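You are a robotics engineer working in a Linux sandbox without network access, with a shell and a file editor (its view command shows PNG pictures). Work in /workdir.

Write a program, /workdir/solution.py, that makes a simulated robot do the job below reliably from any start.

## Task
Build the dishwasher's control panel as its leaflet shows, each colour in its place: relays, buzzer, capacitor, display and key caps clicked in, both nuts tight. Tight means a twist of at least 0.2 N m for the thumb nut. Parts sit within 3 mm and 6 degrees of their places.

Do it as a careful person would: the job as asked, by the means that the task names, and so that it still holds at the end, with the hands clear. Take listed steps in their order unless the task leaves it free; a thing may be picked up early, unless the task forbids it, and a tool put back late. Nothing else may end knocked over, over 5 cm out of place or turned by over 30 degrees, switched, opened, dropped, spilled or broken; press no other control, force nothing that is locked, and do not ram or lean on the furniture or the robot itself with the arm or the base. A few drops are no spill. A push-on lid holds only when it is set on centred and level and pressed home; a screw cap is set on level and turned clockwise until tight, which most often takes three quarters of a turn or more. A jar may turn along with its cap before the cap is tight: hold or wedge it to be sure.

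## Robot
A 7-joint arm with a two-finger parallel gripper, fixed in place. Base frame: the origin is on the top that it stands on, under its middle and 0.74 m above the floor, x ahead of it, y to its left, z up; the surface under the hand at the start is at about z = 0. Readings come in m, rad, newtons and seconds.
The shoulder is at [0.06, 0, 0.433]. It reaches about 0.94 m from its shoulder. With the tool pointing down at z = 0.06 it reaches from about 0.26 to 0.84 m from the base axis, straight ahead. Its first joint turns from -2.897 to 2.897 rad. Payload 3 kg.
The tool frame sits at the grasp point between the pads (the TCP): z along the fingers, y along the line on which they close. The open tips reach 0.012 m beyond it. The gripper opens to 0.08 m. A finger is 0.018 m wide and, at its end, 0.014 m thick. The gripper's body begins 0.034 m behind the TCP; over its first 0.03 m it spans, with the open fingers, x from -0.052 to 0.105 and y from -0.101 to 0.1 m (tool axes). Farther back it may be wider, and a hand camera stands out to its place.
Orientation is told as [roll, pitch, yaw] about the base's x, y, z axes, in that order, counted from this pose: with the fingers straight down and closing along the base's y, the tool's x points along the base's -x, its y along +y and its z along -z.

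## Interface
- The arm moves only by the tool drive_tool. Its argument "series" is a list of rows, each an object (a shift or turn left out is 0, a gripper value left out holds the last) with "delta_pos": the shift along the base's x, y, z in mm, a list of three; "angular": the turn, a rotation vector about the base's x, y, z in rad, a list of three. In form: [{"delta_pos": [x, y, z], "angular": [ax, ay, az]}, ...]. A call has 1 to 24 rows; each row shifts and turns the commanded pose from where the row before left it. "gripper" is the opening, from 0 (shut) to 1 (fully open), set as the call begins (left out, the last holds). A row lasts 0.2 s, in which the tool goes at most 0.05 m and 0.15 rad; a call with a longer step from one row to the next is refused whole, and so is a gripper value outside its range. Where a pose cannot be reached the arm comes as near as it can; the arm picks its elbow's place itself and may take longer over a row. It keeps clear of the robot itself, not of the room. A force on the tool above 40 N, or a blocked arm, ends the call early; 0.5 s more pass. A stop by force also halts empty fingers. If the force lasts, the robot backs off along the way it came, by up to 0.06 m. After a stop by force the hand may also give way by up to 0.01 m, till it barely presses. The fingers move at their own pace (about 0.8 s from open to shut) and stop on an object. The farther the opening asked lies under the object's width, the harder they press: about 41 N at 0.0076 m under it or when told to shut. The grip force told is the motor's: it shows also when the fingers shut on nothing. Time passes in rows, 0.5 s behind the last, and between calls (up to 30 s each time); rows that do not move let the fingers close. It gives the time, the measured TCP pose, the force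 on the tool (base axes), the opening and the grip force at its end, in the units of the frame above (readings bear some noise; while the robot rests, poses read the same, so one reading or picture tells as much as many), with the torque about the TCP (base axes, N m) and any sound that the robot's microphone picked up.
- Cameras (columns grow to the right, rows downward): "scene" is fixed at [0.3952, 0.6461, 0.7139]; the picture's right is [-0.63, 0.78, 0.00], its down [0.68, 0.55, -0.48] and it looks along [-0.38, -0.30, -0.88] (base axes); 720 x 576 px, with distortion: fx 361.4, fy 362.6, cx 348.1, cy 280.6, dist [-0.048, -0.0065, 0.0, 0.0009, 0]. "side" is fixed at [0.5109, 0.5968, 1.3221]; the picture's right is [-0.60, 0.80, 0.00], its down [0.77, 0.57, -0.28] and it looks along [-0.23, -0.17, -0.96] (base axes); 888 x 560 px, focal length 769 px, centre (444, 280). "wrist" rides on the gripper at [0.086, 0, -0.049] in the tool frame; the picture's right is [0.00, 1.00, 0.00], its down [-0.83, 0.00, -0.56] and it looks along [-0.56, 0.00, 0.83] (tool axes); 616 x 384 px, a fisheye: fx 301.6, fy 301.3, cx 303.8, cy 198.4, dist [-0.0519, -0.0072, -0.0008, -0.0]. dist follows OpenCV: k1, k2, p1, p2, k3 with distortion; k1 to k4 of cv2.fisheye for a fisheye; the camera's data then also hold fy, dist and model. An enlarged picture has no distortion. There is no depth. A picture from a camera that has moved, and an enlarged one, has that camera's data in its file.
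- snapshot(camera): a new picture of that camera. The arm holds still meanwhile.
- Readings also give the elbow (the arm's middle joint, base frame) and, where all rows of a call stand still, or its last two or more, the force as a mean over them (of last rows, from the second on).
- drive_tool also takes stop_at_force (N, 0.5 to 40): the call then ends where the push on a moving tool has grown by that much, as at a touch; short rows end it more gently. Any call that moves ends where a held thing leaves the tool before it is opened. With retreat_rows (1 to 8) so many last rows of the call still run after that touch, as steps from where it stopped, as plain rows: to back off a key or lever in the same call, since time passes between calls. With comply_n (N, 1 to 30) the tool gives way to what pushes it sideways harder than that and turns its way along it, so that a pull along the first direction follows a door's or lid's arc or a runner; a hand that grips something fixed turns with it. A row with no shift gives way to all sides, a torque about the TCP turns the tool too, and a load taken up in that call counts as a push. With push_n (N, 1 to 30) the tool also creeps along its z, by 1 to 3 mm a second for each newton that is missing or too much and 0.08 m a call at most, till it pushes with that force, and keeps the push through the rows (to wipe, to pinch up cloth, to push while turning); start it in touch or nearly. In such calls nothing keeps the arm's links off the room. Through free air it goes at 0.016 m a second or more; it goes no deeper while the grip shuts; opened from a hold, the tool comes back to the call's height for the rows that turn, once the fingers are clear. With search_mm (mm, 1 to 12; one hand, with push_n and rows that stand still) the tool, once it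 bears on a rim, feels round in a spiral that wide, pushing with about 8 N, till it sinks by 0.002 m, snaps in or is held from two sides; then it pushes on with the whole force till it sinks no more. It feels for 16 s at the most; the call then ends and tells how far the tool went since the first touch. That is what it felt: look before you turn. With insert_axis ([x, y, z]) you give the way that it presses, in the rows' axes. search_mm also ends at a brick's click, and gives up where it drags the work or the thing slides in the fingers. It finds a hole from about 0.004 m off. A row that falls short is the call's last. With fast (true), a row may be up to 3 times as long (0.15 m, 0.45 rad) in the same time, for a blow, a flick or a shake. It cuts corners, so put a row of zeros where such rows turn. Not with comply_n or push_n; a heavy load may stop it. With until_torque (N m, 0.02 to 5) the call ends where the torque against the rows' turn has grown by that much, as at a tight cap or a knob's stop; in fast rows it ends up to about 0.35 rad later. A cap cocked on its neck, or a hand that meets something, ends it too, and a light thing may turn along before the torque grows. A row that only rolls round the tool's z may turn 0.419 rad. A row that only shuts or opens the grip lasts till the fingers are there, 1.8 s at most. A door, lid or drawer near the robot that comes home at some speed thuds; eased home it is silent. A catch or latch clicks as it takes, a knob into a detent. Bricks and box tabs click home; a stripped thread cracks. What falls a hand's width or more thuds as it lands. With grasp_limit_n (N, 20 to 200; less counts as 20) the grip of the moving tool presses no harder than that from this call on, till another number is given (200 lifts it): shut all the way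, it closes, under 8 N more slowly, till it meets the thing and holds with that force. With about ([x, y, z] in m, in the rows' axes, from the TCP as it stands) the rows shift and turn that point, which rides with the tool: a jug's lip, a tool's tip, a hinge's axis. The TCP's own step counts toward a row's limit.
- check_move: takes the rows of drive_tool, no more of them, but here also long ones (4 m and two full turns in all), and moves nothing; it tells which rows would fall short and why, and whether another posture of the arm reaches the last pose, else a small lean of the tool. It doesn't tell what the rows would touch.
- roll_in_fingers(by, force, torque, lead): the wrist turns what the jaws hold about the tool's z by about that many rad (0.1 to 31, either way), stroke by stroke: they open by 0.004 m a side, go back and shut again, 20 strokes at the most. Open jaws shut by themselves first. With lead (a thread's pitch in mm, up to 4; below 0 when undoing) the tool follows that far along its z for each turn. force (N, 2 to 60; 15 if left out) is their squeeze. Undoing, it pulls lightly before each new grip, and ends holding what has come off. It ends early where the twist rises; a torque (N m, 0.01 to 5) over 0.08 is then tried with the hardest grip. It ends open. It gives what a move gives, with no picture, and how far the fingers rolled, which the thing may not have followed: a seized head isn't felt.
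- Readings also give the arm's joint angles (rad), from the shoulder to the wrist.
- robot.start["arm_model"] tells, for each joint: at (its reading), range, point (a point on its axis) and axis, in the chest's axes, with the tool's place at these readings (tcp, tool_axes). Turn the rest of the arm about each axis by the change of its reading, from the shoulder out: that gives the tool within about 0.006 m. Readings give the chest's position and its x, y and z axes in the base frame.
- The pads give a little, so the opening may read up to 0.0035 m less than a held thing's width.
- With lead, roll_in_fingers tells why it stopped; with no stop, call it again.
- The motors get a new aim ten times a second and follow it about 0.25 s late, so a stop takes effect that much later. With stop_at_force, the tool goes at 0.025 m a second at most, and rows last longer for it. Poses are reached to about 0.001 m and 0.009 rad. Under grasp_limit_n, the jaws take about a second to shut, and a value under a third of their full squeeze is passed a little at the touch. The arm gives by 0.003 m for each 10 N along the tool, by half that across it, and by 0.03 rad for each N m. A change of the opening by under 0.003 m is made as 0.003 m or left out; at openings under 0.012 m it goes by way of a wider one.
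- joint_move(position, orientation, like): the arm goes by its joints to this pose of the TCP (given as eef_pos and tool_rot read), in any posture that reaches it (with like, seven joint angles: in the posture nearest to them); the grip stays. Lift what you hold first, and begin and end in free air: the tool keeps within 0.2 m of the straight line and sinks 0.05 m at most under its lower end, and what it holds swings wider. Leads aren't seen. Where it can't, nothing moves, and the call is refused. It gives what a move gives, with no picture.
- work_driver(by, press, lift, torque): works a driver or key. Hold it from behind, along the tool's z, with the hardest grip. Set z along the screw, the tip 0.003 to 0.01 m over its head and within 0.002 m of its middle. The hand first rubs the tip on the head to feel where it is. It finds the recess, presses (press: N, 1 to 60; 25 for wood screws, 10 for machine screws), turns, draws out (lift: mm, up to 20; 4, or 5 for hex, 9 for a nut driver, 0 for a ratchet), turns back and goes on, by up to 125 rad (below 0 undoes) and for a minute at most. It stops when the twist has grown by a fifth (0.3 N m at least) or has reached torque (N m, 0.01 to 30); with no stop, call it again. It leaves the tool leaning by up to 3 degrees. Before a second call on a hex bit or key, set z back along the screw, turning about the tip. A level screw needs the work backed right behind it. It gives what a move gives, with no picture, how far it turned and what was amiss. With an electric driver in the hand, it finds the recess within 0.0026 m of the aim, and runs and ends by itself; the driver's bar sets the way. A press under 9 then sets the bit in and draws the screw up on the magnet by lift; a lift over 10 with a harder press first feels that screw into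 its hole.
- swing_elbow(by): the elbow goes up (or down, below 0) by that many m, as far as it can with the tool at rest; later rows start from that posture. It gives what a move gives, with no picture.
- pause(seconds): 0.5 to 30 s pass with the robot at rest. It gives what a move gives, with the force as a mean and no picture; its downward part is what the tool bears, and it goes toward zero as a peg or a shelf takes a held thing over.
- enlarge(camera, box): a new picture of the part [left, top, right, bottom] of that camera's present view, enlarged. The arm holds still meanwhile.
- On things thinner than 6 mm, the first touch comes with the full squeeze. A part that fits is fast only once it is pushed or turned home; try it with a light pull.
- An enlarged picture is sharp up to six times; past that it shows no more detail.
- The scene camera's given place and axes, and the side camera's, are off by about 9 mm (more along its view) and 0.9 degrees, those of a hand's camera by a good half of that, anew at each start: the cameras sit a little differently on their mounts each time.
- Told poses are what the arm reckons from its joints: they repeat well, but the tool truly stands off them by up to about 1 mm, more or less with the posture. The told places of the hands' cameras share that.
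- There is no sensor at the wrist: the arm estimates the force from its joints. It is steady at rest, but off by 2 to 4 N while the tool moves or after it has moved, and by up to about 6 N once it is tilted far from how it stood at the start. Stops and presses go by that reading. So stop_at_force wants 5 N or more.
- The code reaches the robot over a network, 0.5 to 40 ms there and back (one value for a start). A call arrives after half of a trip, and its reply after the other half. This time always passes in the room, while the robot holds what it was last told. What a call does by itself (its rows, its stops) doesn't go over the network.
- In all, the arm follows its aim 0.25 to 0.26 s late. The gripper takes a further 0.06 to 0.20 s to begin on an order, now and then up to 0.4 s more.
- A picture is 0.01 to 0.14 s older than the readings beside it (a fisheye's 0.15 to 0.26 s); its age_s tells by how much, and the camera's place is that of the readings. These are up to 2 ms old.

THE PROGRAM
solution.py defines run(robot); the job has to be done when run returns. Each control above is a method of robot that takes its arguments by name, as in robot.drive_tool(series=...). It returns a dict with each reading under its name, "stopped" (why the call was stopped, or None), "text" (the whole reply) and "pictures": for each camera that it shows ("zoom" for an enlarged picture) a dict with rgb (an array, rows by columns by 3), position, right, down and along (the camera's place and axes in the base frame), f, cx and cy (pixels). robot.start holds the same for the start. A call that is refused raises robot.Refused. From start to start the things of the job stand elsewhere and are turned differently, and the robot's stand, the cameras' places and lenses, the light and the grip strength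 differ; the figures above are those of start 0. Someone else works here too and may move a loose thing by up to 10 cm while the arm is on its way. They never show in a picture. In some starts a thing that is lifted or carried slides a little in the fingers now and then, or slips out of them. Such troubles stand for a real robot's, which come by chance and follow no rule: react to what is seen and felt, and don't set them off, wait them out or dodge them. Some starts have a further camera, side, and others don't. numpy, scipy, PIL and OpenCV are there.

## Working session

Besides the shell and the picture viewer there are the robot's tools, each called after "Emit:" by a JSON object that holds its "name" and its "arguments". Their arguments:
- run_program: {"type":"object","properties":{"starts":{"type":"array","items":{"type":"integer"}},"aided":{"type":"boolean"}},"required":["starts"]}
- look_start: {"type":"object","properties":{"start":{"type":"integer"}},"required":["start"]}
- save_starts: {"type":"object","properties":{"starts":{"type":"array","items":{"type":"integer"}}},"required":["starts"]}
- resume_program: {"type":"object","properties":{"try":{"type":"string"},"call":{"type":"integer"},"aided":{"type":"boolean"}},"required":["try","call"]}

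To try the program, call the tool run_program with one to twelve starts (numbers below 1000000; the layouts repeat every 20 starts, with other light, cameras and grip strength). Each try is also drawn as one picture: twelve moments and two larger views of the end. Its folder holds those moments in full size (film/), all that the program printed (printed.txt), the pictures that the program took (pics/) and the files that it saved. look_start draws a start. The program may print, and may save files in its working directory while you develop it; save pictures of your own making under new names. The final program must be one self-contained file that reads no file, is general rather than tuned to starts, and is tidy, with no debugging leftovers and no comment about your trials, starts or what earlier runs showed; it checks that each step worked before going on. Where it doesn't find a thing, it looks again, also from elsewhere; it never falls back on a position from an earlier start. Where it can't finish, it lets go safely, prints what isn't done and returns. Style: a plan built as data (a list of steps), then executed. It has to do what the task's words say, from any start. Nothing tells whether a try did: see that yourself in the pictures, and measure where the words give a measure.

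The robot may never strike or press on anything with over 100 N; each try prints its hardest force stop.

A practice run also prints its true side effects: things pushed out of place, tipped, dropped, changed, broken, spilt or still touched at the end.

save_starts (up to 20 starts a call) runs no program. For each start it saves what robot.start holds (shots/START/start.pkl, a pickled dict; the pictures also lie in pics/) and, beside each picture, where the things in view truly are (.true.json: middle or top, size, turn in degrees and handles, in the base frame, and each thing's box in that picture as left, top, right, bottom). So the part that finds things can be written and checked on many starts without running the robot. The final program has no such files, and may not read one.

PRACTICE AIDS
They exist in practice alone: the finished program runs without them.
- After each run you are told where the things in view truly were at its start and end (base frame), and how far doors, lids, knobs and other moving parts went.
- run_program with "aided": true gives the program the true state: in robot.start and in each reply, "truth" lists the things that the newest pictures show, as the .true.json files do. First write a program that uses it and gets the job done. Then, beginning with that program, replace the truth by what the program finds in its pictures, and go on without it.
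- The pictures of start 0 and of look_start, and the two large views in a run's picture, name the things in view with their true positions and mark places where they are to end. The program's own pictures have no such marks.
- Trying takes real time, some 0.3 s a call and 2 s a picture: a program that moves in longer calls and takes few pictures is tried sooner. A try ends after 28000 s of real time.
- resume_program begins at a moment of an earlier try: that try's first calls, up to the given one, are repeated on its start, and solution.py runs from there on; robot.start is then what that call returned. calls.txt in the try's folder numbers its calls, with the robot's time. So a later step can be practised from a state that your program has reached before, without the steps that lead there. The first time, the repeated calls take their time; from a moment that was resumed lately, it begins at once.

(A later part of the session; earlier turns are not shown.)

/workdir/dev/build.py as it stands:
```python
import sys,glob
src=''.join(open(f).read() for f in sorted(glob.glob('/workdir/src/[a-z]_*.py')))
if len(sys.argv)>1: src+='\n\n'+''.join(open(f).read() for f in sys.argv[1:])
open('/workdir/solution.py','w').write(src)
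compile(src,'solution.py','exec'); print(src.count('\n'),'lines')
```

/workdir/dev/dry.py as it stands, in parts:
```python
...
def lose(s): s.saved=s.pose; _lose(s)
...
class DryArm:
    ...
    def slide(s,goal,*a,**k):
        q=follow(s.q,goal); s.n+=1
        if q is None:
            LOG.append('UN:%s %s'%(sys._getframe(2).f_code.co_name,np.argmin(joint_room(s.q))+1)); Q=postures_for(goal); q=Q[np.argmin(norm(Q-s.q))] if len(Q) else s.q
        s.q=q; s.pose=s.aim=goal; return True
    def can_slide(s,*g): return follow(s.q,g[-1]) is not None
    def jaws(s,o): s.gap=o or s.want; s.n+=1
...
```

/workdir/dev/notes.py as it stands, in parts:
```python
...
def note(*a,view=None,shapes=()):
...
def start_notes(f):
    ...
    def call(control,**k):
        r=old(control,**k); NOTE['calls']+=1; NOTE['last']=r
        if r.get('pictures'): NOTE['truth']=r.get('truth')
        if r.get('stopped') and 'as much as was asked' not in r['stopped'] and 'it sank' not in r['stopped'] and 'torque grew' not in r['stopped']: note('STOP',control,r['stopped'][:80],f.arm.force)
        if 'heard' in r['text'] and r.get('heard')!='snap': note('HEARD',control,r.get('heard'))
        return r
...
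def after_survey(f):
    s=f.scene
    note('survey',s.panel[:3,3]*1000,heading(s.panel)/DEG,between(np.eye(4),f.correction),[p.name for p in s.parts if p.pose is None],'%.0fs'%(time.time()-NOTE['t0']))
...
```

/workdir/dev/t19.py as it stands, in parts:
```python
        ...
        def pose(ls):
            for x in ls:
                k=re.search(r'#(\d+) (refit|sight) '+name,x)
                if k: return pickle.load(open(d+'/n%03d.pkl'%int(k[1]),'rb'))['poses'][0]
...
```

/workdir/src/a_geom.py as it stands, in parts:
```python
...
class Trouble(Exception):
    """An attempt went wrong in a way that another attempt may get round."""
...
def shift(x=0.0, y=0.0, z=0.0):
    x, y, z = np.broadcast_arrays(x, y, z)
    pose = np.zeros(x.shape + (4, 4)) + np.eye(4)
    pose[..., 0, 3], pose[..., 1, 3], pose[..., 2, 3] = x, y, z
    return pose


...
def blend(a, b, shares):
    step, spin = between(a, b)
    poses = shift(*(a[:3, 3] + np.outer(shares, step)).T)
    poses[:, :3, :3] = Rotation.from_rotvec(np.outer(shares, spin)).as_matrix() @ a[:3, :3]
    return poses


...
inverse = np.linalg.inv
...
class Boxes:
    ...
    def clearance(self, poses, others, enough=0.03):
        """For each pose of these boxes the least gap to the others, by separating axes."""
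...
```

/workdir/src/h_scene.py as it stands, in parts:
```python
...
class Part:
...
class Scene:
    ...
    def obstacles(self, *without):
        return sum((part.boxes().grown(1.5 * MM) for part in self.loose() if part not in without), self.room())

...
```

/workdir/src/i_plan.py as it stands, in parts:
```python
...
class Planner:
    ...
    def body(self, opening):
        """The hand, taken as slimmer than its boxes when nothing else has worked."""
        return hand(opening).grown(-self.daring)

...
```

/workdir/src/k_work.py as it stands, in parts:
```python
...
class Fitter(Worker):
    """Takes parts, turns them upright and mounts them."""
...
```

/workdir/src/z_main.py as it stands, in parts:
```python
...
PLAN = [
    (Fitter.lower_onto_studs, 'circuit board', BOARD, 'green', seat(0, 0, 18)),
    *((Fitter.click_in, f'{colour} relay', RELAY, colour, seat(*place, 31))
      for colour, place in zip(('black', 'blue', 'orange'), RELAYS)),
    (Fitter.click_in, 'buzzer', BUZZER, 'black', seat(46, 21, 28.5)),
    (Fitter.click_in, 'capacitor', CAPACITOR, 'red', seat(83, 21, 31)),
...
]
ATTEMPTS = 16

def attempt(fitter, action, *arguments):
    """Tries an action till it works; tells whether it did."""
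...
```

```bash
cd /workdir && cat src/i_plan.py src/d_arm.py
```

```text
# ---------------------------------------------------------------- planning grips

LEAST_GAP = 1.2 * MM
JAW_PLAY = 5 * MM
TILTS = np.array([0, 10, -10, 20, -20, -28, 30, 40, 45, 50, 55]) * DEG
PAD = grid(np.arange(-8, 9, 2), np.arange(-7, 12, 2), 0)[:, [X, Z, Y]]


@dataclass
class Stance:
    """A tool pose at the work, the pose from which the tool goes straight there, and the posture at that."""
    cost: float
    tool: np.ndarray
    hover: np.ndarray
    q: np.ndarray


@dataclass
class Transfer:
    """A grip of some width, as the tool's pose in the part's axes, with where it is taken and let go."""
    grasp: np.ndarray
    width: float
    square: bool
    pick: Stance
    place: Stance

    @property
    def goal(self):
        return self.place.tool @ inverse(self.grasp)


@dataclass
class Rake:
    """A stroke along the table with the fingers opened so far, which begins behind a part or on top of it."""
    start: Stance
    opening: float
    stroke: np.ndarray
    on_top: bool


def levelled(pose):
    """The pose with its axes renamed so that z is the one that points most upward."""
    up = np.argmax(abs(pose[Z, :3]))
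    x, z = pose[:3, (up + 1) % 3], pose[:3, up] * np.sign(pose[Z, up])
    renamed = pose.copy()
    renamed[:3, :3] = np.array([x, np.cross(z, x), z]).T
    return renamed


def settled(kind, pose):
    """The pose in which a part comes to rest that is let go on the table at this pose."""
    flat = levelled(pose)
    return kind.grounded(shift(*pose[:3, 3]) @ turn(Z, heading(flat)) @ inverse(flat) @ pose)


def grasps(part, askew):
    """Tool poses at which the pads hold the part, with their widths and costs; askew allows a rough grip."""
    kind, grip = part.kind, part.kind.grip.at(part.pose)
    base = levelled(grip.poses[0])
    standing = kind.round and upright(part.pose)
    points = carry(inverse(base) @ part.pose, kind.held_points)
    top = carry(inverse(base), grip.corners()[0])[:, Z].max()
    tools, widths, costs = [], [], []
    for yaw in np.arange(0, 360, 30 if standing else 22.5 if askew else 90):
        length, width, _ = np.ptp(carry(turn(Z, -yaw * DEG), points), axis=0)
        if width > 0.06:
            continue
        along = np.arange(-5, 6) * max(length / 14, 2.5 * MM)
        along, height, tilt = (v.ravel() for v in np.meshgrid(along, top + np.arange(-8, 13, 1.5) * MM, TILTS))
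        tool = base @ turn(Z, yaw * DEG) @ shift(along, 0, height) @ turn(Y, tilt) @ DOWN
        pads = carry(inverse(grip.poses[0]) @ tool, PAD)
        touch = (abs(pads) < grip.halves[0]).all(-1)
        area = touch.sum(1)
        aside = norm((pads * touch[..., None]).sum(1)[:, :2]) / np.maximum(area, 1)
        good = (area >= (8 if kind.round else 18)) & (aside < (1 * MM if kind.round else 0.3 * length))
        tools.append(tool[good])
        widths.append(np.full(good.sum(), width))
        costs.append((1.2 * abs(tilt) + 1.5 * (1 - area / max(area.max(), 1)) + 3 * aside / length + abs(along) * 10
                      + (0 if standing else 1.5 * bool(yaw % 90)))[good])
    return np.concatenate(tools), np.concatenate(widths), np.concatenate(costs)


def crowding(gaps):
    return np.where(gaps > LEAST_GAP, 1.5 * np.maximum(1 - gaps / 0.007, 0) ** 2, np.inf)


class Planner:
    """Finds grips and postures that suit both ends of a move."""

    def __init__(self, scene, arm):
        self.scene, self.arm = scene, arm
        self.barred = []
        self.postures = {}
        self.daring = 0.0
        self.chance = np.random.default_rng(0)

    def body(self, opening):
        """The hand, taken as slimmer than its boxes when nothing else has worked."""
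        return hand(opening).grown(-self.daring)

    def is_barred(self, tool):
        return any(norm(way) < 0.015 and norm(spin) < 0.15 for way, spin in (between(tool, bad) for bad in self.barred))

    def stance(self, tool, body, obstacles, ways):
        """The first of the ways by which the body gets to this pose, as a stance, or None."""
        key = (*np.rint(tool[:3, 3] / 0.015), *np.rint(tool[:3, :2] * 20).ravel())
        for rank, way in enumerate(ways):
            hover = shift(*way) @ tool
            if (self.postures.get((rank, *key), True) and not self.is_barred(tool) and not self.is_barred(hover)
                    and body.clearance(blend(hover, tool, np.arange(6) / 6), obstacles, 0.003).min() > LEAST_GAP):
                found = self.postures[(rank, *key)] = best_posture([hover, tool], obstacles, self.arm.q)
                if found:
                    return Stance(found[0] + 0.1 * rank, tool, hover, found[1][0])
        return None

    def best_stance(self, tools, costs, body, obstacles, ways, limit=np.inf):
        """The cheapest stance at one of the tool poses; ways gives the ways for a pose."""
        costs = np.where(within_reach(tools), costs + crowding(body.clearance(tools, obstacles, 0.007)), np.inf)
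        best = None
        for k in np.argsort(costs)[:40]:
            if not costs[k] + 0.6 < limit:
                break
            found = self.stance(tools[k], body, obstacles, ways(tools[k]))
            if found and found.cost + costs[k] < limit:
                found.cost = limit = found.cost + costs[k]
                best = found
        return best

    @staticmethod
    def ways_in(tool):
        back, out = -tool[:3, Z], outward(tool[:3, 3])
        return [0.035 * UP, 0.035 * back, 0.025 * (UP + out), 0.018 * UP, 0.02 * back, 0.012 * UP + 0.025 * out]

    def transfer(self, part, goals, goal_costs, ways=None, askew=False, without=()):
        """The cheapest way to take the part to one of the goals in one grip, or None."""
        self.postures = {}
        obstacles = self.scene.obstacles(part, *without) + TABLE
        around = obstacles if part.kind.small else obstacles + part.boxes()
        tools, widths, costs = grasps(part, askew)
        crowded = np.where(within_reach(tools), 0, np.inf)
        for width in np.unique(widths):
            crowded[widths == width] += crowding(self.body(width + JAW_PLAY).clearance(tools[widths == width], around, 0.007))
        best, limit, tried = None, np.inf, 0
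        lift_outs = np.outer((0.035, 0.024) if part.kind.small else (0.05,), UP)
        for k in np.argsort(costs + crowded):
            if not costs[k] + crowded[k] + 1.5 < limit or tried > (12 if best else 150):
                break
            body, grasp = self.body(widths[k] + JAW_PLAY), inverse(part.pose) @ tools[k]
            places = goals @ grasp
            able = places[:, Z, Z] < -0.45
            able[able] = body.clearance(places[able], obstacles, 0.002) > LEAST_GAP
            if not able.any():
                continue
            known = len(self.postures)
            pick = self.stance(tools[k], body, around, lift_outs if part.aloft() else self.ways_in(tools[k]))
            if pick:
                spent = costs[k] + crowded[k] + pick.cost
                place = self.best_stance(places[able], goal_costs[able], body, obstacles, ways or self.ways_in, limit - spent)
                if place:
                    best, limit = Transfer(grasp, widths[k], not askew, pick, place), spent + place.cost
            tried += bool(best) or len(self.postures) > known
        return best

    def to_seat(self, part, lifts, rises, without=()):
        """A transfer that ends over the part's seat, by one of the lifts short of it."""
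        if part.pose[Z, Z] < 0.9:
            return None
        spins = turn(Z, np.arange(part.kind.spins) * 2 * np.pi / part.kind.spins)
        seat = self.side_step(part) @ self.scene.panel @ part.seat
        goals = np.concatenate([seat @ shift(z=lift) @ spins for lift in lifts])
        costs = np.repeat(0.5 * np.arange(len(lifts)), len(spins))
        return self.transfer(part, goals, costs, lambda tool: np.outer(rises, UP), without=without)

    def side_step(self, part):
        """The least shift from over its seat at which a large part passes the edge of the robot's stand."""
        if part.kind.small:
            return np.eye(4)
        steps = shift(*(grid(np.arange(-8, 9, 4), np.arange(-8, 9, 4), 0) @ self.scene.panel[:3, :3].T).T)
        gaps = part.kind.shape.boxes.clearance(steps @ self.scene.panel @ shift(z=0.072), STAND, 0.005)
        return steps[np.argmax(gaps - 0.1 * norm(steps[:, :3, 3]))]

    def turning(self, part, centre):
        """The stance that begins the longest free clockwise stroke about an upright, and the stroke's angle."""
        body, obstacles = self.body(2 * part.kind.shape.boxes.halves[0, X] + 0.008), self.scene.obstacles(part)
        tools = shift(*centre) @ turn(Z, -np.arange(72) * 10 * DEG) @ DOWN
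        free = body.clearance(tools, obstacles, 0.005) > 2 * MM
        for count in (16, 12, 9, 7, 5, 3):
            stances = []
            for k in range(0, 36, 1 + count // 6):
                hover = shift(z=0.025) @ tools[k]
                if free[k:k + count + 1].all() and not self.is_barred(tools[k]):
                    found = best_posture([hover, *tools[[k, k + count // 2, k + count]]], obstacles, self.arm.q)
                    if found:
                        stances.append(Stance(found[0], tools[k], hover, found[1][0]))
            if stances:
                return min(stances, key=lambda stance: stance.cost), count * 10 * DEG
        raise Trouble(f'there is no room to turn the {part.name}')

    def table_goals(self, part, lies, lie_costs):
        """Poses and costs for the part on the open spots, turned as in one of the lies, at any heading."""
        goals, costs = [], []
        for rank, spot in enumerate(self.scene.open_spots(part)):
            for lie, cost in zip(lies, lie_costs):
                poses = turn(Z, np.arange(12) * np.pi / 6) @ shift(*-lie[:3, 3]) @ lie
                goals += list(part.kind.grounded(shift(*spot) @ poses))
                costs += [0.15 * rank + cost] * len(poses)
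        return np.reshape(goals, (-1, 4, 4)), np.array(costs)

    def unloading(self, part, grasp, width, lie):
        """A stance at which the held part can be put down, turned as in the lie."""
        self.postures = {}
        goals, costs = self.table_goals(part, [lie], [0.0])
        return self.best_stance(goals @ grasp, costs, self.body(width + JAW_PLAY), self.scene.obstacles(part) + TABLE, self.ways_in)

    def to_stand(self, part, without=()):
        """A transfer that stands the part up, or lays it down if it stands on its head."""
        pose = settled(part.kind, part.pose)
        level = levelled(pose)
        sizes = np.ptp(carry(inverse(level) @ pose, part.kind.points), axis=0)
        lies, costs = [], []
        for axis, sign in itertools.product((X, Y), (1, -1)):
            rolled = lambda angle: level @ turn(axis, sign * angle * DEG) @ inverse(level) @ pose
            top = rolled(90)[Z, Z]
            if top > 0.7 or top < -0.7 and part.ends_alike() or pose[Z, Z] < -0.7:
                shortfalls = np.array((7, 20, 32) if sizes[Z] > 0.9 * sizes[1 - axis] else (2, 7, 13))
                lies += list(rolled(90 - shortfalls))
                costs += list(shortfalls / shortfalls[-1])
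        return self.transfer(part, *self.table_goals(part, lies, costs), without=without)

    def aside(self, part, without=()):
        """A transfer that only moves the part to where there is room."""
        goals = self.table_goals(part, [settled(part.kind, part.pose)], [0.0])
        return self.transfer(part, *goals, askew=part.kind.small, without=without)

    def rakes(self, part):
        """Ways to draw the part along the table with a fingertip behind it or on top of it, the best first."""
        base, small = levelled(part.kind.grip.at(part.pose).poses[0]), part.kind.small
        room, obstacles = self.scene.room(), self.scene.obstacles() + TABLE
        yaw, slant, length, quarter, tilt, roll, depth, aside = self.chance.uniform(
            (0, -0.35, 0.025, 0, TILTS.min(), -0.55, 0.005, -0.006), (4, 0.35, 0.11, 4, TILTS.max(), 0.55, 0.01, 0.006),
            (40000 if self.daring else 4000, 8)).T
        on_top = (np.arange(len(yaw)) % 3 > 0) & small
        roll[::2] = 0
        faces = base @ turn(Z, (yaw if small else np.floor(yaw)) * np.pi / 2)
        strokes = (faces @ turn(Z, slant))[:, :3, X] * length[:, None]
        eases = self.scene.ease(base[:3, 3] + np.vstack([np.zeros(3), strokes]), STAND + self.scene.stand_up())
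        rolling = norm(np.cross(strokes, part.pose[:3, Z])) / length * (part.kind.round and not upright(part.pose))
        costs = (abs(tilt) + 2 * abs(roll) + abs(slant) + 15 * length - 40 * (eases[1:] - eases[0]) + (1 + 3 * on_top) * rolling
                 + np.where(on_top, 100 * abs(aside) - 1.5, 0.5 * (quarter % 2 > 1) - 150 * depth))
        leans = turn(Z, np.where(on_top, quarter, np.floor(quarter)) * np.pi / 2) @ turn(Y, tilt) @ turn(X, roll) @ DOWN
        local = carry(inverse(faces), carry(part.pose, part.kind.held_points[::3 if part.kind.round else 1]))
        narrow, found = 0 if small else 15, []
        for half, sides in ((narrow, (-narrow - 14, narrow + 14)), (40, (40, 54)), (40, (-54, -40))):
            tips = carry(leans, np.vstack([grid((-9, 9), sides, z) for z in (12, 2)]))
            behind = np.c_[local[..., X].min(1) - tips[..., X].max(1) - 4 * MM, -tips[..., Y].mean(1),
                           local[..., Z].max(1) - tips[..., Z].min(1) - depth]
            lowest = np.exp(-tips[..., Z:] / (0.5 * MM))
            above = np.c_[aside, 0 * aside, local[..., Z].max(1) + 3 * MM] - (tips * lowest).sum(1) / lowest.sum(1)
            tools = faces @ shift(*np.where(on_top[:, None], above, behind).T) @ leans
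            able, body = np.nonzero(within_reach(tools))[0], self.body(2 * half * MM)
            for share in np.linspace(0, 1, 6):
                moves = shift(*share * strokes[able].T)
                sunk = shift(z=-4 * MM * on_top[able] * bool(share)) @ moves @ tools[able]
                able = able[(body.clearance(sunk, room if share else obstacles, 0.002) > LEAST_GAP)
                            & (part.boxes().clearance(moves, room, 0.002) > -0.001)]
            found += [(costs[k] + half / 40, k, tools[k], 2 * half * MM) for k in able if eases[k + 1] > eases[0]]
        self.postures = {}
        for _, k, tool, opening in sorted(found, key=lambda rake: rake[0])[:150]:
            start = self.stance(tool, self.body(opening), obstacles, self.ways_in(tool))
            if start and follow(start.q, shift(*strokes[k]) @ tool) is not None:
                yield Rake(start, opening, strokes[k], on_top[k])


# ---------------------------------------------------------------- moving the arm

def rows_along(poses):
    rows = []
    for a, b in zip(poses, poses[1:]):
        step, spin = between(a, b)
        rows.append({'delta_pos': (step / MM).tolist(), 'angular': spin.tolist()})
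    return rows


def rows_between(start, goal, step, spin_step=0.135):
    way, spin = between(start, goal)
    count = int(np.ceil(max(np.clip(norm(way) / step, 1, 24), norm(way) / 0.045, norm(spin) / spin_step)))
    return rows_along(blend(start, goal, np.linspace(0, 1, count + 1)))


def still(count):
    return [{'delta_pos': [0.0, 0.0, 0.0]}] * count


class Arm:
    """The robot's controls in terms of poses, with the commanded pose kept as `aim`."""

    def __init__(self, robot):
        self.robot = robot
        self.snapped = False
        self.read(robot.start)
        self.aim = self.pose

    def read(self, reply):
        roll, pitch, yaw = reply['tool_rot']
        self.pose = shift(*reply['eef_pos']) @ turn(Z, yaw) @ turn(Y, pitch) @ turn(X, roll) @ DOWN
        self.q = np.array(reply['joint angles'])
        self.gap = reply['finger_gap']
        self.force = np.array(reply['ft_force'])
        self.stopped = reply['stopped'] or ''
        self.snapped |= any(line.startswith('heard') and 'snap' in line for line in reply['text'].splitlines())

    def call(self, control, **arguments):
        try:
            reply = getattr(self.robot, control)(**arguments)
        except self.robot.Refused as refusal:
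            raise Blocked(f'{control} was refused: {refusal}') from None
        if 'eef_pos' in reply:
            self.read(reply)
        return reply

    def swing(self, q):
        """Goes by the joints to the posture q, or as far toward it as is granted; tells whether it got there."""
        for share in (1, 0.5, 0.25, 0.12):
            posture = self.q + share * (q - self.q)
            goal = tool_pose(posture)
            angles = Rotation.from_matrix((goal @ DOWN)[:3, :3]).as_euler('xyz')
            try:
                self.call('joint_move', position=goal[:3, 3].tolist(), orientation=angles.tolist(), like=posture.tolist())
            except Blocked:
                note('REFUSED', share, np.round(self.q, 3).tolist(), np.round(q, 3).tolist())
                continue
            self.aim = self.pose if self.stopped else goal
            return share == 1
        raise Blocked('the arm finds no way')

    def slide(self, goal, step=0.02, spin_step=0.135, **options):
        """Goes straight to the goal; tells whether it went the whole way."""
        self.call('drive_tool', series=rows_between(self.aim, goal, step, spin_step), **options)
        self.aim = self.pose if self.stopped else goal
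        return not self.stopped

    def can_slide(self, *goals):
        rows = rows_along([self.aim, *goals])
        return 'fall short' not in self.call('check_move', series=rows)['text']

    def jaws(self, opening):
        self.call('drive_tool', series=still(1), gripper=float(np.clip(opening / 0.08, 0, 1)))
```

```bash
cd /workdir && cat src/e_view.py; cat dev/l.sh dev/n.sh; ls; ls -d */*/ | head -20
```

```text
# ---------------------------------------------------------------- pictures and outline fitting

COLOUR_BINS = (24, 50, 50)


def camera_pose(picture):
    pose = shift(*picture['position'])
    u, _, vt = np.linalg.svd(np.array([picture['right'], picture['down'], picture['along']]).T)
    pose[:3, :3] = u @ vt
    return pose


def to_pixels(local, picture):
    """Pixel places of points that are given in the camera's axes."""
    flat = local[..., :2] / np.maximum(local[..., 2:], 1e-4)
    if picture.get('model') == 'fisheye':
        aside = norm(local[..., :2])[..., None] + 1e-12
        angle = np.minimum(np.arctan2(aside, local[..., 2:]), 1.5)
        flat = local[..., :2] / aside * angle * np.polyval([*picture['dist'][::-1], 1], angle ** 2)
    return flat * [picture['f'], picture.get('fy', picture['f'])] + [picture['cx'] - 0.5, picture['cy'] - 0.5]


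def sample(image, pixels):
    pixels = pixels.astype(np.float32).clip(-1e4, 1e4)
    return cv2.remap(image, pixels[..., 0], pixels[..., 1], cv2.INTER_LINEAR, borderMode=cv2.BORDER_REPLICATE)


def shades(colours):
    """Brightness, redness and blueness on a log scale."""
    red, green, blue = np.moveaxis(np.log(colours + 6), -1, 0)
    return np.stack([(red + green + blue) / 3, red - green, blue - green], -1)


def colour_bins(colours):
    cells = ((shades(colours) - [1.8, -2, -2]) / [0.16, 0.08, 0.08]).astype(int)
    return np.ravel_multi_index(np.moveaxis(cells, -1, 0), COLOUR_BINS, 'clip')


def colour_counts(colours):
    bins = colour_bins(colours).ravel()
    counts = np.bincount(bins, minlength=np.prod(COLOUR_BINS)) / len(bins)
    return gaussian_filter(counts.reshape(COLOUR_BINS), 0.9, truncate=3).ravel()


class View:
    """A picture of the hand camera, with the boxes that may hide things in it."""

    def __init__(self, picture, tool, gap, correction):
        self.picture, self.tool, self.gap, self.screens = picture, tool, gap, NOTHING
        self.image = cv2.GaussianBlur(picture['rgb'].astype(np.float32), (0, 0), 0.9)
        self.lens = inverse(tool) @ camera_pose(picture)
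        self.correct(correction)

    def correct(self, correction):
        self.camera = self.tool @ correction @ self.lens
        self.eye = self.camera[:3, 3]

    def project(self, points):
        return to_pixels((points - self.eye) @ self.camera[:3, :3], self.picture)

    def within(self, pixels, rim=3):
        size = np.array(self.image.shape[1::-1])
        return ((pixels > rim) & (pixels < size - rim) & (norm(pixels - size / 2) < 0.48 * size[0] * (
            1 if 'model' in self.picture else 2))[..., None]).all(-1)

    def sees(self, points):
        return self.within(self.project(points)) & ~self.screens.hide(points, self.eye, -1.5 * MM)

    def focus(self):
        """The point of the table in the middle of the picture."""
        return self.eye - self.camera[:3, Z] * self.eye[Z] / self.camera[Z, Z]

    def table_shade(self, table):
        """The table's shade with the brightness that it has in this picture."""
        every = shades(self.image[::8, ::8]).reshape(-1, 3)
        alike = every[(norm(every[:, 1:] - table[1:]) < 0.06) & (abs(every[:, 0] - table[0]) < 0.9), 0]
        return np.r_[np.median(alike) if len(alike) > 200 else table[0], table[1:]]

    def scale(self, point):
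        """Pixels for each metre at this point."""
        return self.picture['f'] / max((point - self.eye) @ self.camera[:3, Z], 0.03)


def ring(x, y, radius, z, count=24):
    """Points and tangents on a level circle; sizes in mm."""
    a = np.arange(count) * 2 * np.pi / count
    return np.c_[(x + radius * np.cos(a)) * MM, (y + radius * np.sin(a)) * MM, 0 * a + z * MM,
                 -np.sin(a), np.cos(a), 0 * a]


def frame(x, y, length, width, z, spacing=5):
    """Points and tangents on a level rectangle; sizes in mm."""
    corners = np.array([(x + a * length / 2, y + b * width / 2, z) for a, b in ((-1, -1), (1, -1), (1, 1), (-1, 1))])
    edges = []
    for a, b in zip(corners, np.roll(corners, -1, 0)):
        span = norm(b - a)
        shares = np.linspace(2, span - 2, int(span / spacing) + 2)[:, None] / span
        edges.append(np.c_[(a + (b - a) * shares) * MM, 0 * shares + (b - a) / span])
    return np.vstack(edges)


@dataclass
class Trace:
    """A shape's outline in one view: body points, their pixels and the normals there."""
    view: View
    points: np.ndarray
    pixels: np.ndarray
    normals: np.ndarray
    offsets: np.ndarray = None
    scores: np.ndarray = None

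    def scan(self, image, reach):
        """The image along each normal, averaged a little along the outline."""
        self.offsets = np.arange(-reach, reach + 1.0)
        lines = self.pixels[:, None] + self.normals[:, None] * self.offsets[:, None]
        along = self.normals[:, None, ::-1] * [1.5, -1.5]
        return (sample(image, lines - along) + sample(image, lines) + sample(image, lines + along)) / 3

    def moved(self, pose):
        return ((self.view.project(carry(pose, self.points)) - self.pixels) * self.normals).sum(-1)

    def peaks(self, spread):
        """The offset and the score of the best peak near each point."""
        s = self.scores
        peak = np.pad((s[:, 1:-1] >= s[:, 2:]) & (s[:, 1:-1] > s[:, :-2]), ((0, 0), (1, 1)))
        k = np.argmax(s * peak * np.exp(-0.5 * (self.offsets / spread) ** 2), 1).clip(1, s.shape[1] - 2)
        i = np.arange(len(s))
        a, b, c = s[i, k - 1], s[i, k], s[i, k + 1]
        return self.offsets[k] + (0.5 * (a - c) / np.minimum(a - 2 * b + c, -1e-6)).clip(-1, 1), b * peak[i, k]


def blur_rows(rows, sigma):
    return cv2.GaussianBlur(rows, (2 * int(3 * sigma) + 3, 1), sigma, borderType=cv2.BORDER_REPLICATE)


@dataclass
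class Drawing:
    """A large thing, known in pictures by its edges."""
    boxes: Boxes
    edges: np.ndarray

    def trace(self, view, pose, reach):
        world = carry(pose, self.edges[:, :3])
        seen = view.sees(world) & ~self.boxes.at(pose).hide(world, view.eye)
        if seen.sum() < 8:
            return None
        pixels = view.project(world[seen])
        along = view.project(world[seen] + self.edges[seen, 3:] @ pose[:3, :3].T * 1e-4) - pixels
        trace = Trace(view, self.edges[seen, :3], pixels, along[:, ::-1] * [1, -1] / norm(along)[:, None])
        pixel_reach = reach * view.scale(world[seen].mean(0))
        slope = norm(np.gradient(trace.scan(view.image, int(pixel_reach) + 4), axis=1))
        trace.scores = blur_rows(slope / (slope + 5), max(pixel_reach / 8, 0.6))
        return trace


@dataclass
class Solid:
    """A small convex thing of one colour, known in pictures by its silhouette."""
    boxes: Boxes
    hull: np.ndarray

    def filling(self, view, pose):
        """The colours seen at points spread through the thing."""
        chance = np.random.default_rng(0)
        mixed = np.einsum('nk,nki->ni', chance.dirichlet([0.5] * 3, 400), chance.choice(self.hull, (400, 3)))
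        points = carry(pose, 0.85 * mixed)
        return sample(view.image, view.project(points)[None])[0, view.sees(points)]

    def trace(self, view, pose, reach):
        pixels = view.project(carry(pose, self.hull)).astype(np.float32)
        order = cv2.convexHull(pixels, returnPoints=False)[:, 0]
        order = np.r_[order, order[0]]
        sides = np.diff(pixels[order], axis=0)
        run = np.r_[0, np.cumsum(norm(sides))]
        marks = np.linspace(0, run[-1], 80, endpoint=False)
        points = np.stack([np.interp(marks, run, v) for v in self.hull[order].T], 1)
        along = sides[np.searchsorted(run, marks, 'right') - 1]
        seen = view.sees(carry(pose, points))
        inside = self.filling(view, pose)
        if seen.sum() < 8 or len(inside) < 20:
            return None
        normals = along[:, ::-1] * [1, -1] / norm(along)[:, None]
        trace = Trace(view, points[seen], view.project(carry(pose, points[seen])), normals[seen])
        scale = view.scale(pose[:3, 3])
        wide = trace.scan(view.image, int(9 * MM * scale))
        own, other = colour_counts(inside), colour_counts(wide[:, trace.offsets > 1.5 * MM * scale])
        lines = trace.scan(view.image, int(1.5 * reach * scale) + 7)
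        likeness = (own / (own + other + 1e-6))[colour_bins(lines)]
        sigma = max(reach * scale / 4, 2.5)
        leaving = np.maximum(-np.gradient(blur_rows(likeness, sigma), axis=1) * sigma * 2.5, 0)
        slope = norm(np.gradient(lines ** 2, axis=1))
        sharp = blur_rows(slope / (slope + 300), sigma / 4) ** 2
        trace.scores = np.sqrt(leaving) * sharp / (sharp.max(1, keepdims=True) + 0.02)
        return trace


def slopes(function, count):
    """The value of a function at zero and its derivatives there."""
    value = function(np.zeros(count))
    return value, np.stack([(function(step) - value) / 1e-5 for step in 1e-5 * np.eye(count)], 1)


def robust_step(misses, jacobian, weights, spread, prior, drift):
    """The change of the unknowns that explains most of the misses and keeps near what was expected."""
    step = np.zeros(len(prior))
    for width in spread * np.array([2, 1.4, 1, 0.7, 0.5, 0.5]):
        w = weights / (1 + ((misses - jacobian @ step) / width) ** 2)
        step = np.linalg.solve(jacobian.T @ (jacobian * w[:, None]) + np.diag(prior ** -2.0),
                               jacobian.T @ (w * misses) - drift / prior ** 2)
    return step


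def fit(shape, views, pose, play, reach, axes=np.eye(4)):
    """Moves a shape till its outline lies on the pictures; gives the pose and how well it matches, 0 to 1.

    play is how far the pose may be off, as shifts along and turns about the given axes.
    """
    play = np.maximum(play, 1e-6)
    pivot = shift(*pose[:3, 3]) @ shift(*-axes[:3, 3]) @ axes
    placed = lambda six: pivot @ nudge(six) @ inverse(pivot) @ pose
    chance = np.random.default_rng(0)
    total, spread = np.zeros(6), play
    finest = max(0.8 * MM, 2 / max(view.scale(pose[:3, 3]) for view in views))
    for stage in [reach, *(r for r in reach * 0.5 ** np.arange(6) if r > finest), finest, finest]:
        traces = [t for t in (shape.trace(view, placed(total), stage) for view in views) if t]
        if not traces:
            return pose, 0.0
        jacobian = slopes(lambda six: np.concatenate([t.moved(placed(total + six)) for t in traces]), 6)[1]
        pixel_stage = stage * traces[0].view.scale(pose[:3, 3])
        if stage > finest:
            steps = chance.normal(size=(1500, 6)) * spread * chance.choice([0.3, 1.0], (1500, 1))
            moves = np.split(steps @ jacobian.T, np.cumsum([len(t.points) for t in traces]), 1)
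            score = sum(t.scores[np.arange(len(t.points)), np.rint(m - t.offsets[0]).astype(int).clip(
                0, len(t.offsets) - 1)].sum(1) for t, m in zip(traces, moves)) / len(jacobian)
            total = total + steps[np.argmax(score - 0.004 * (((total + steps) / play) ** 2).sum(1))]
            spread = spread * 0.6
        else:
            misses, weights = np.concatenate([t.peaks(pixel_stage) for t in traces], 1)
            total = total + robust_step(misses, jacobian, weights, pixel_stage / 2, play, total)
    return placed(total), float(np.mean(np.exp(-(2 * misses / pixel_stage) ** 2) * np.minimum(weights / 0.35, 1)))
#!/bin/bash
# usage: l.sh rundir [pattern-to-keep] ; compact log
grep -E "${2:-.}" $1/log.txt | sed -E 's/ +/ /g; s/\[ /[/g; s/ \]/]/g; s/-0\. /0 /g; s/-0\.\]/0]/g; s/0\. /0 /g; s/0\.\]/0]/g' | cut -c1-${3:-170}
#!/bin/bash
# usage: n.sh rundir cols size n1 n2 ...
d=$1; c=$2; s=$3; shift 3; f=""; for n in "$@"; do f="$f $d/$(printf n%03d.jpg $n)"; done
python3 - $c $s $f <<'P'
import sys,cv2; sys.path.insert(0,'/workdir/dev'); from mv import tile
tile([cv2.imread(f)[:,:,::-1] for f in sys.argv[3:]],'/workdir/pics/m1.png',int(sys.argv[1]),int(sys.argv[2]))
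P
dev
pics
runs
shots
solution.py
src
start0
dev/__pycache__/
runs/003_start2/
runs/004_start12/
runs/005_start0/
runs/006_start0/
runs/007_start0/
runs/008_start9/
runs/009_start0/
runs/010_start0/
runs/011_start0/
runs/012_start0/
runs/013_start1/
runs/013_start17/
runs/014_start10/
runs/014_start14/
runs/014_start15/
runs/014_start19/
runs/014_start5/
runs/014_start7/
runs/015_start19/
```

```bash
cd /workdir && cat > dev/drop.py <<'E'
import zlib
DROP={}
def _drop_init(f):
    seed=zlib.crc32(f.arm.robot.start['pictures']['wrist']['rgb'][::40,::40].tobytes())
    r=np.random.default_rng(seed); P=f.scene.parts
    DROP['r']=r
    DROP['seat']={P[r.integers(1,7)].name,P[r.integers(8,10)].name,P[r.integers(10,15)].name}
    DROP['lift']={P[r.choice([0,7])].name} if r.random()<0.5 else set()
    note('DROPS',DROP['seat'],DROP['lift'])
def _release(f,why):
    part=f.held
    note('DROPPING',part.name,why,(inverse(f.scene.panel)@part.pose)[:3,3]*1000)
    f.arm.jaws(f.arm.gap+0.012); f.arm.call('pause',seconds=1.0)
    f.slide(shift(z=0.03)@f.arm.pose) if False else None
    part,f.held=f.held,None
    part.lose(); part.tumbled=True
    f.arm.slide(shift(z=0.03)@f.arm.pose)
    raise Trouble(f'the {part.name} slipped out of the fingers (test)')
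_line_up=Fitter.line_up
def line_up(f,part,move):
    if part.name in DROP['seat']:
        DROP['seat'].discard(part.name); r=DROP['r']
        for _ in range(30):
            d=f.scene.panel[:3,:3]@np.r_[r.uniform(-0.05,0.05),r.uniform(-0.03,0.04),0.02]
            goal=shift(*d)@f.arm.pose
            if f.body().clearance(goal[None],f.scene.obstacles(part))[0]>0.008 and f.arm.can_slide(goal,shift(z=0.03)@goal):
                f.slide(goal); break
        _release(f,'seat')
    return _line_up(f,part,move)
Fitter.line_up=line_up
_take=Fitter.take
def take(f,part,move):
    ok=_take(f,part,move)
    if ok and part.name in DROP['lift']:
        DROP['lift'].discard(part.name)
        way=(f.scene.panel[:3,3]-part.pose[:3,3])*[1,1,0]
        for share in (0.5,0.4,0.3,0.2,0.1,0):
            up=shift(z=0.035)@f.arm.pose; goal=shift(*way*share)@up
            if f.body().clearance(blend(up,goal,np.linspace(0,1,6)),f.scene.obstacles(part)).min()>0.003 and f.arm.can_slide(up,goal):
                f.slide(up); f.slide(goal); break
        _release(f,'lift')
    return ok
Fitter.take=take
def run(robot):
    parts = [Part(*step[1:]) for step in PLAN]
    fitter = Fitter(robot, parts)
    start_notes(fitter); _drop_init(fitter)
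    if attempt(fitter, Fitter.survey):
        after_survey(fitter)
        for (action, *_), part in zip(PLAN, parts):
            part.mounted = attempt(fitter, action, part)
            note('RESULT',part.name,part.mounted)
            if not part.mounted and not part.kind.small: break
            if not part.mounted:
                fitter.scene.parts=[p for p in fitter.scene.parts if p is not part]
    attempt(fitter, Fitter.withdraw)
    missing = [part.name for part in parts if not part.mounted]
    print('Not mounted: ' + ', '.join(missing) if missing else 'The control panel is built.')
E
sed -i 's/^ATTEMPTS = 16/ATTEMPTS = 16/' src/z_main.py; echo "ATTEMPTS=6" >> dev/drop.py; python3 dev/build.py dev/notes.py dev/drop.py; cat src/a_geom.py | head -60; grep -n "def hand" -B12 -A22 src/*.py | head -90
```

```text
2112 lines
"""Builds the dishwasher's control panel with the hand camera as the only eye.

The job is the list PLAN. Each step finds its part, plans grips and arm postures against a box
model of the table, does the work by feel and checks the result before the next step begins.
"""
import itertools
import operator
from dataclasses import dataclass

import cv2
import numpy as np
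from scipy.ndimage import (binary_closing, binary_dilation, binary_fill_holes, binary_opening, find_objects,
                           gaussian_filter, label)
from scipy.spatial.transform import Rotation

MM = 0.001
DEG = np.pi / 180
X, Y, Z = 0, 1, 2
UP = np.array([0.0, 0.0, 1.0])


class Trouble(Exception):
    """An attempt went wrong in a way that another attempt may get round."""


class Blocked(Trouble):
    """The arm does not get to a pose."""


# ---------------------------------------------------------------- poses and boxes

def shift(x=0.0, y=0.0, z=0.0):
    x, y, z = np.broadcast_arrays(x, y, z)
    pose = np.zeros(x.shape + (4, 4)) + np.eye(4)
    pose[..., 0, 3], pose[..., 1, 3], pose[..., 2, 3] = x, y, z
    return pose


def turn(axis, angle):
    pose = np.zeros(np.shape(angle) + (4, 4)) + np.eye(4)
    i, j = (axis + 1) % 3, (axis + 2) % 3
    pose[..., i, i] = pose[..., j, j] = np.cos(angle)
    pose[..., j, i], pose[..., i, j] = np.sin(angle), -np.sin(angle)
    return pose


def nudge(six):
    """The pose made of a shift and a rotation vector."""
    pose = np.eye(4)
    pose[:3, 3], pose[:3, :3] = six[:3], cv2.Rodrigues(np.array(six[3:], float))[0]
    return pose


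def between(a, b):
    """Shift and rotation vector, in base axes, that lead from pose a to pose b."""
    return b[:3, 3] - a[:3, 3], Rotation.from_matrix(b[:3, :3] @ a[:3, :3].T).as_rotvec()


def blend(a, b, shares):
    step, spin = between(a, b)
src/b_kin.py-74-ARM_BALLS = [np.array(balls) * MM for balls in (
src/b_kin.py-75-    [(0, 0, 150, 58), (10, 0, 220, 60), (60, 50, 290, 60), (82, 60, 316, 60), (82, -60, 316, 60)],
src/b_kin.py-76-    [(0, -30, -340, 60), (0, 0, -280, 60), (0, 0, -220, 58), (0, 55, -180, 42), (0, 85, -130, 30),
src/b_kin.py-77-     (0, 90, -80, 32), (0, 75, 0, 55)],
src/b_kin.py-78-    [(0, 0, 0, 55), (-88, 0, -42, 48), (-88, 0, 10, 50), (-88, 0, 60, 48)])]
src/b_kin.py-79-HUB_BALLS = np.array([(0, 70, 0, 60), (0, -70, 0, 60), (0, 0, 0, 58), (0, -30, -70, 58)]) * MM
src/b_kin.py-80-PALM = (Boxes.spanning((-21, 21, -102, 102, -42, -34), (-26, 26, -102, 102, -60, -42), (-32, 32, -103, 103, -112, -60),
src/b_kin.py-81-                       (-52, -21, -19, 19, -84, -42), (26, 90, -12, 12, -98, -62), (-80, -40, -25, 25, -140, -110))
src/b_kin.py-82-        + Boxes.spanning((-15, 15, -21, 21, -15, 16)).at(shift(0.0977, 0, -0.0645) @ turn(Y, -0.597)))
src/b_kin.py-83-TIP = 12 * MM
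src/b_kin.py-84-
src/b_kin.py-85-
src/b_kin.py:86:def hand(opening):
src/b_kin.py-87-    half = opening / 2 / MM
src/b_kin.py-88-    finger = Boxes.spanning((-9, 9, half, half + 14, -8, 12), (-10, 10, half + 2, half + 20, -20, -8),
src/b_kin.py-89-                            (-10.5, 10.5, half + 4, half + 26, -34, -20))
src/b_kin.py-90-    return finger + finger.at(turn(Z, np.pi)) + PALM
src/b_kin.py-91-
src/b_kin.py-92-
src/b_kin.py-93-def arm_clearance(q, obstacles):
src/b_kin.py-94-    """For each posture the least gap between the arm's links and the obstacles or the shoulder."""
src/b_kin.py-95-    centres = np.concatenate([carry(pose, balls[:, :3]) for pose, balls in zip(link_poses(q), ARM_BALLS)], 1)
src/b_kin.py-96-    radii = np.concatenate(ARM_BALLS)[:, 3]
src/b_kin.py-97-    hub = carry(shift(*SHOULDER) @ turn(Z, q[:, 0]), HUB_BALLS[:, :3])
src/b_kin.py-98-    to_hub = norm(centres[:, -8:, None] - hub[:, None]) - radii[-8:, None] - HUB_BALLS[:, 3]
src/b_kin.py-99-    return np.minimum((obstacles.distance(centres).min(2) - radii).min(1), to_hub.min((1, 2)))
```

```bash
cd /workdir && sed -i 's/^ATTEMPTS=6/ATTEMPTS=8/' dev/drop.py && python3 dev/build.py dev/notes.py dev/drop.py
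```

```text
2112 lines
```

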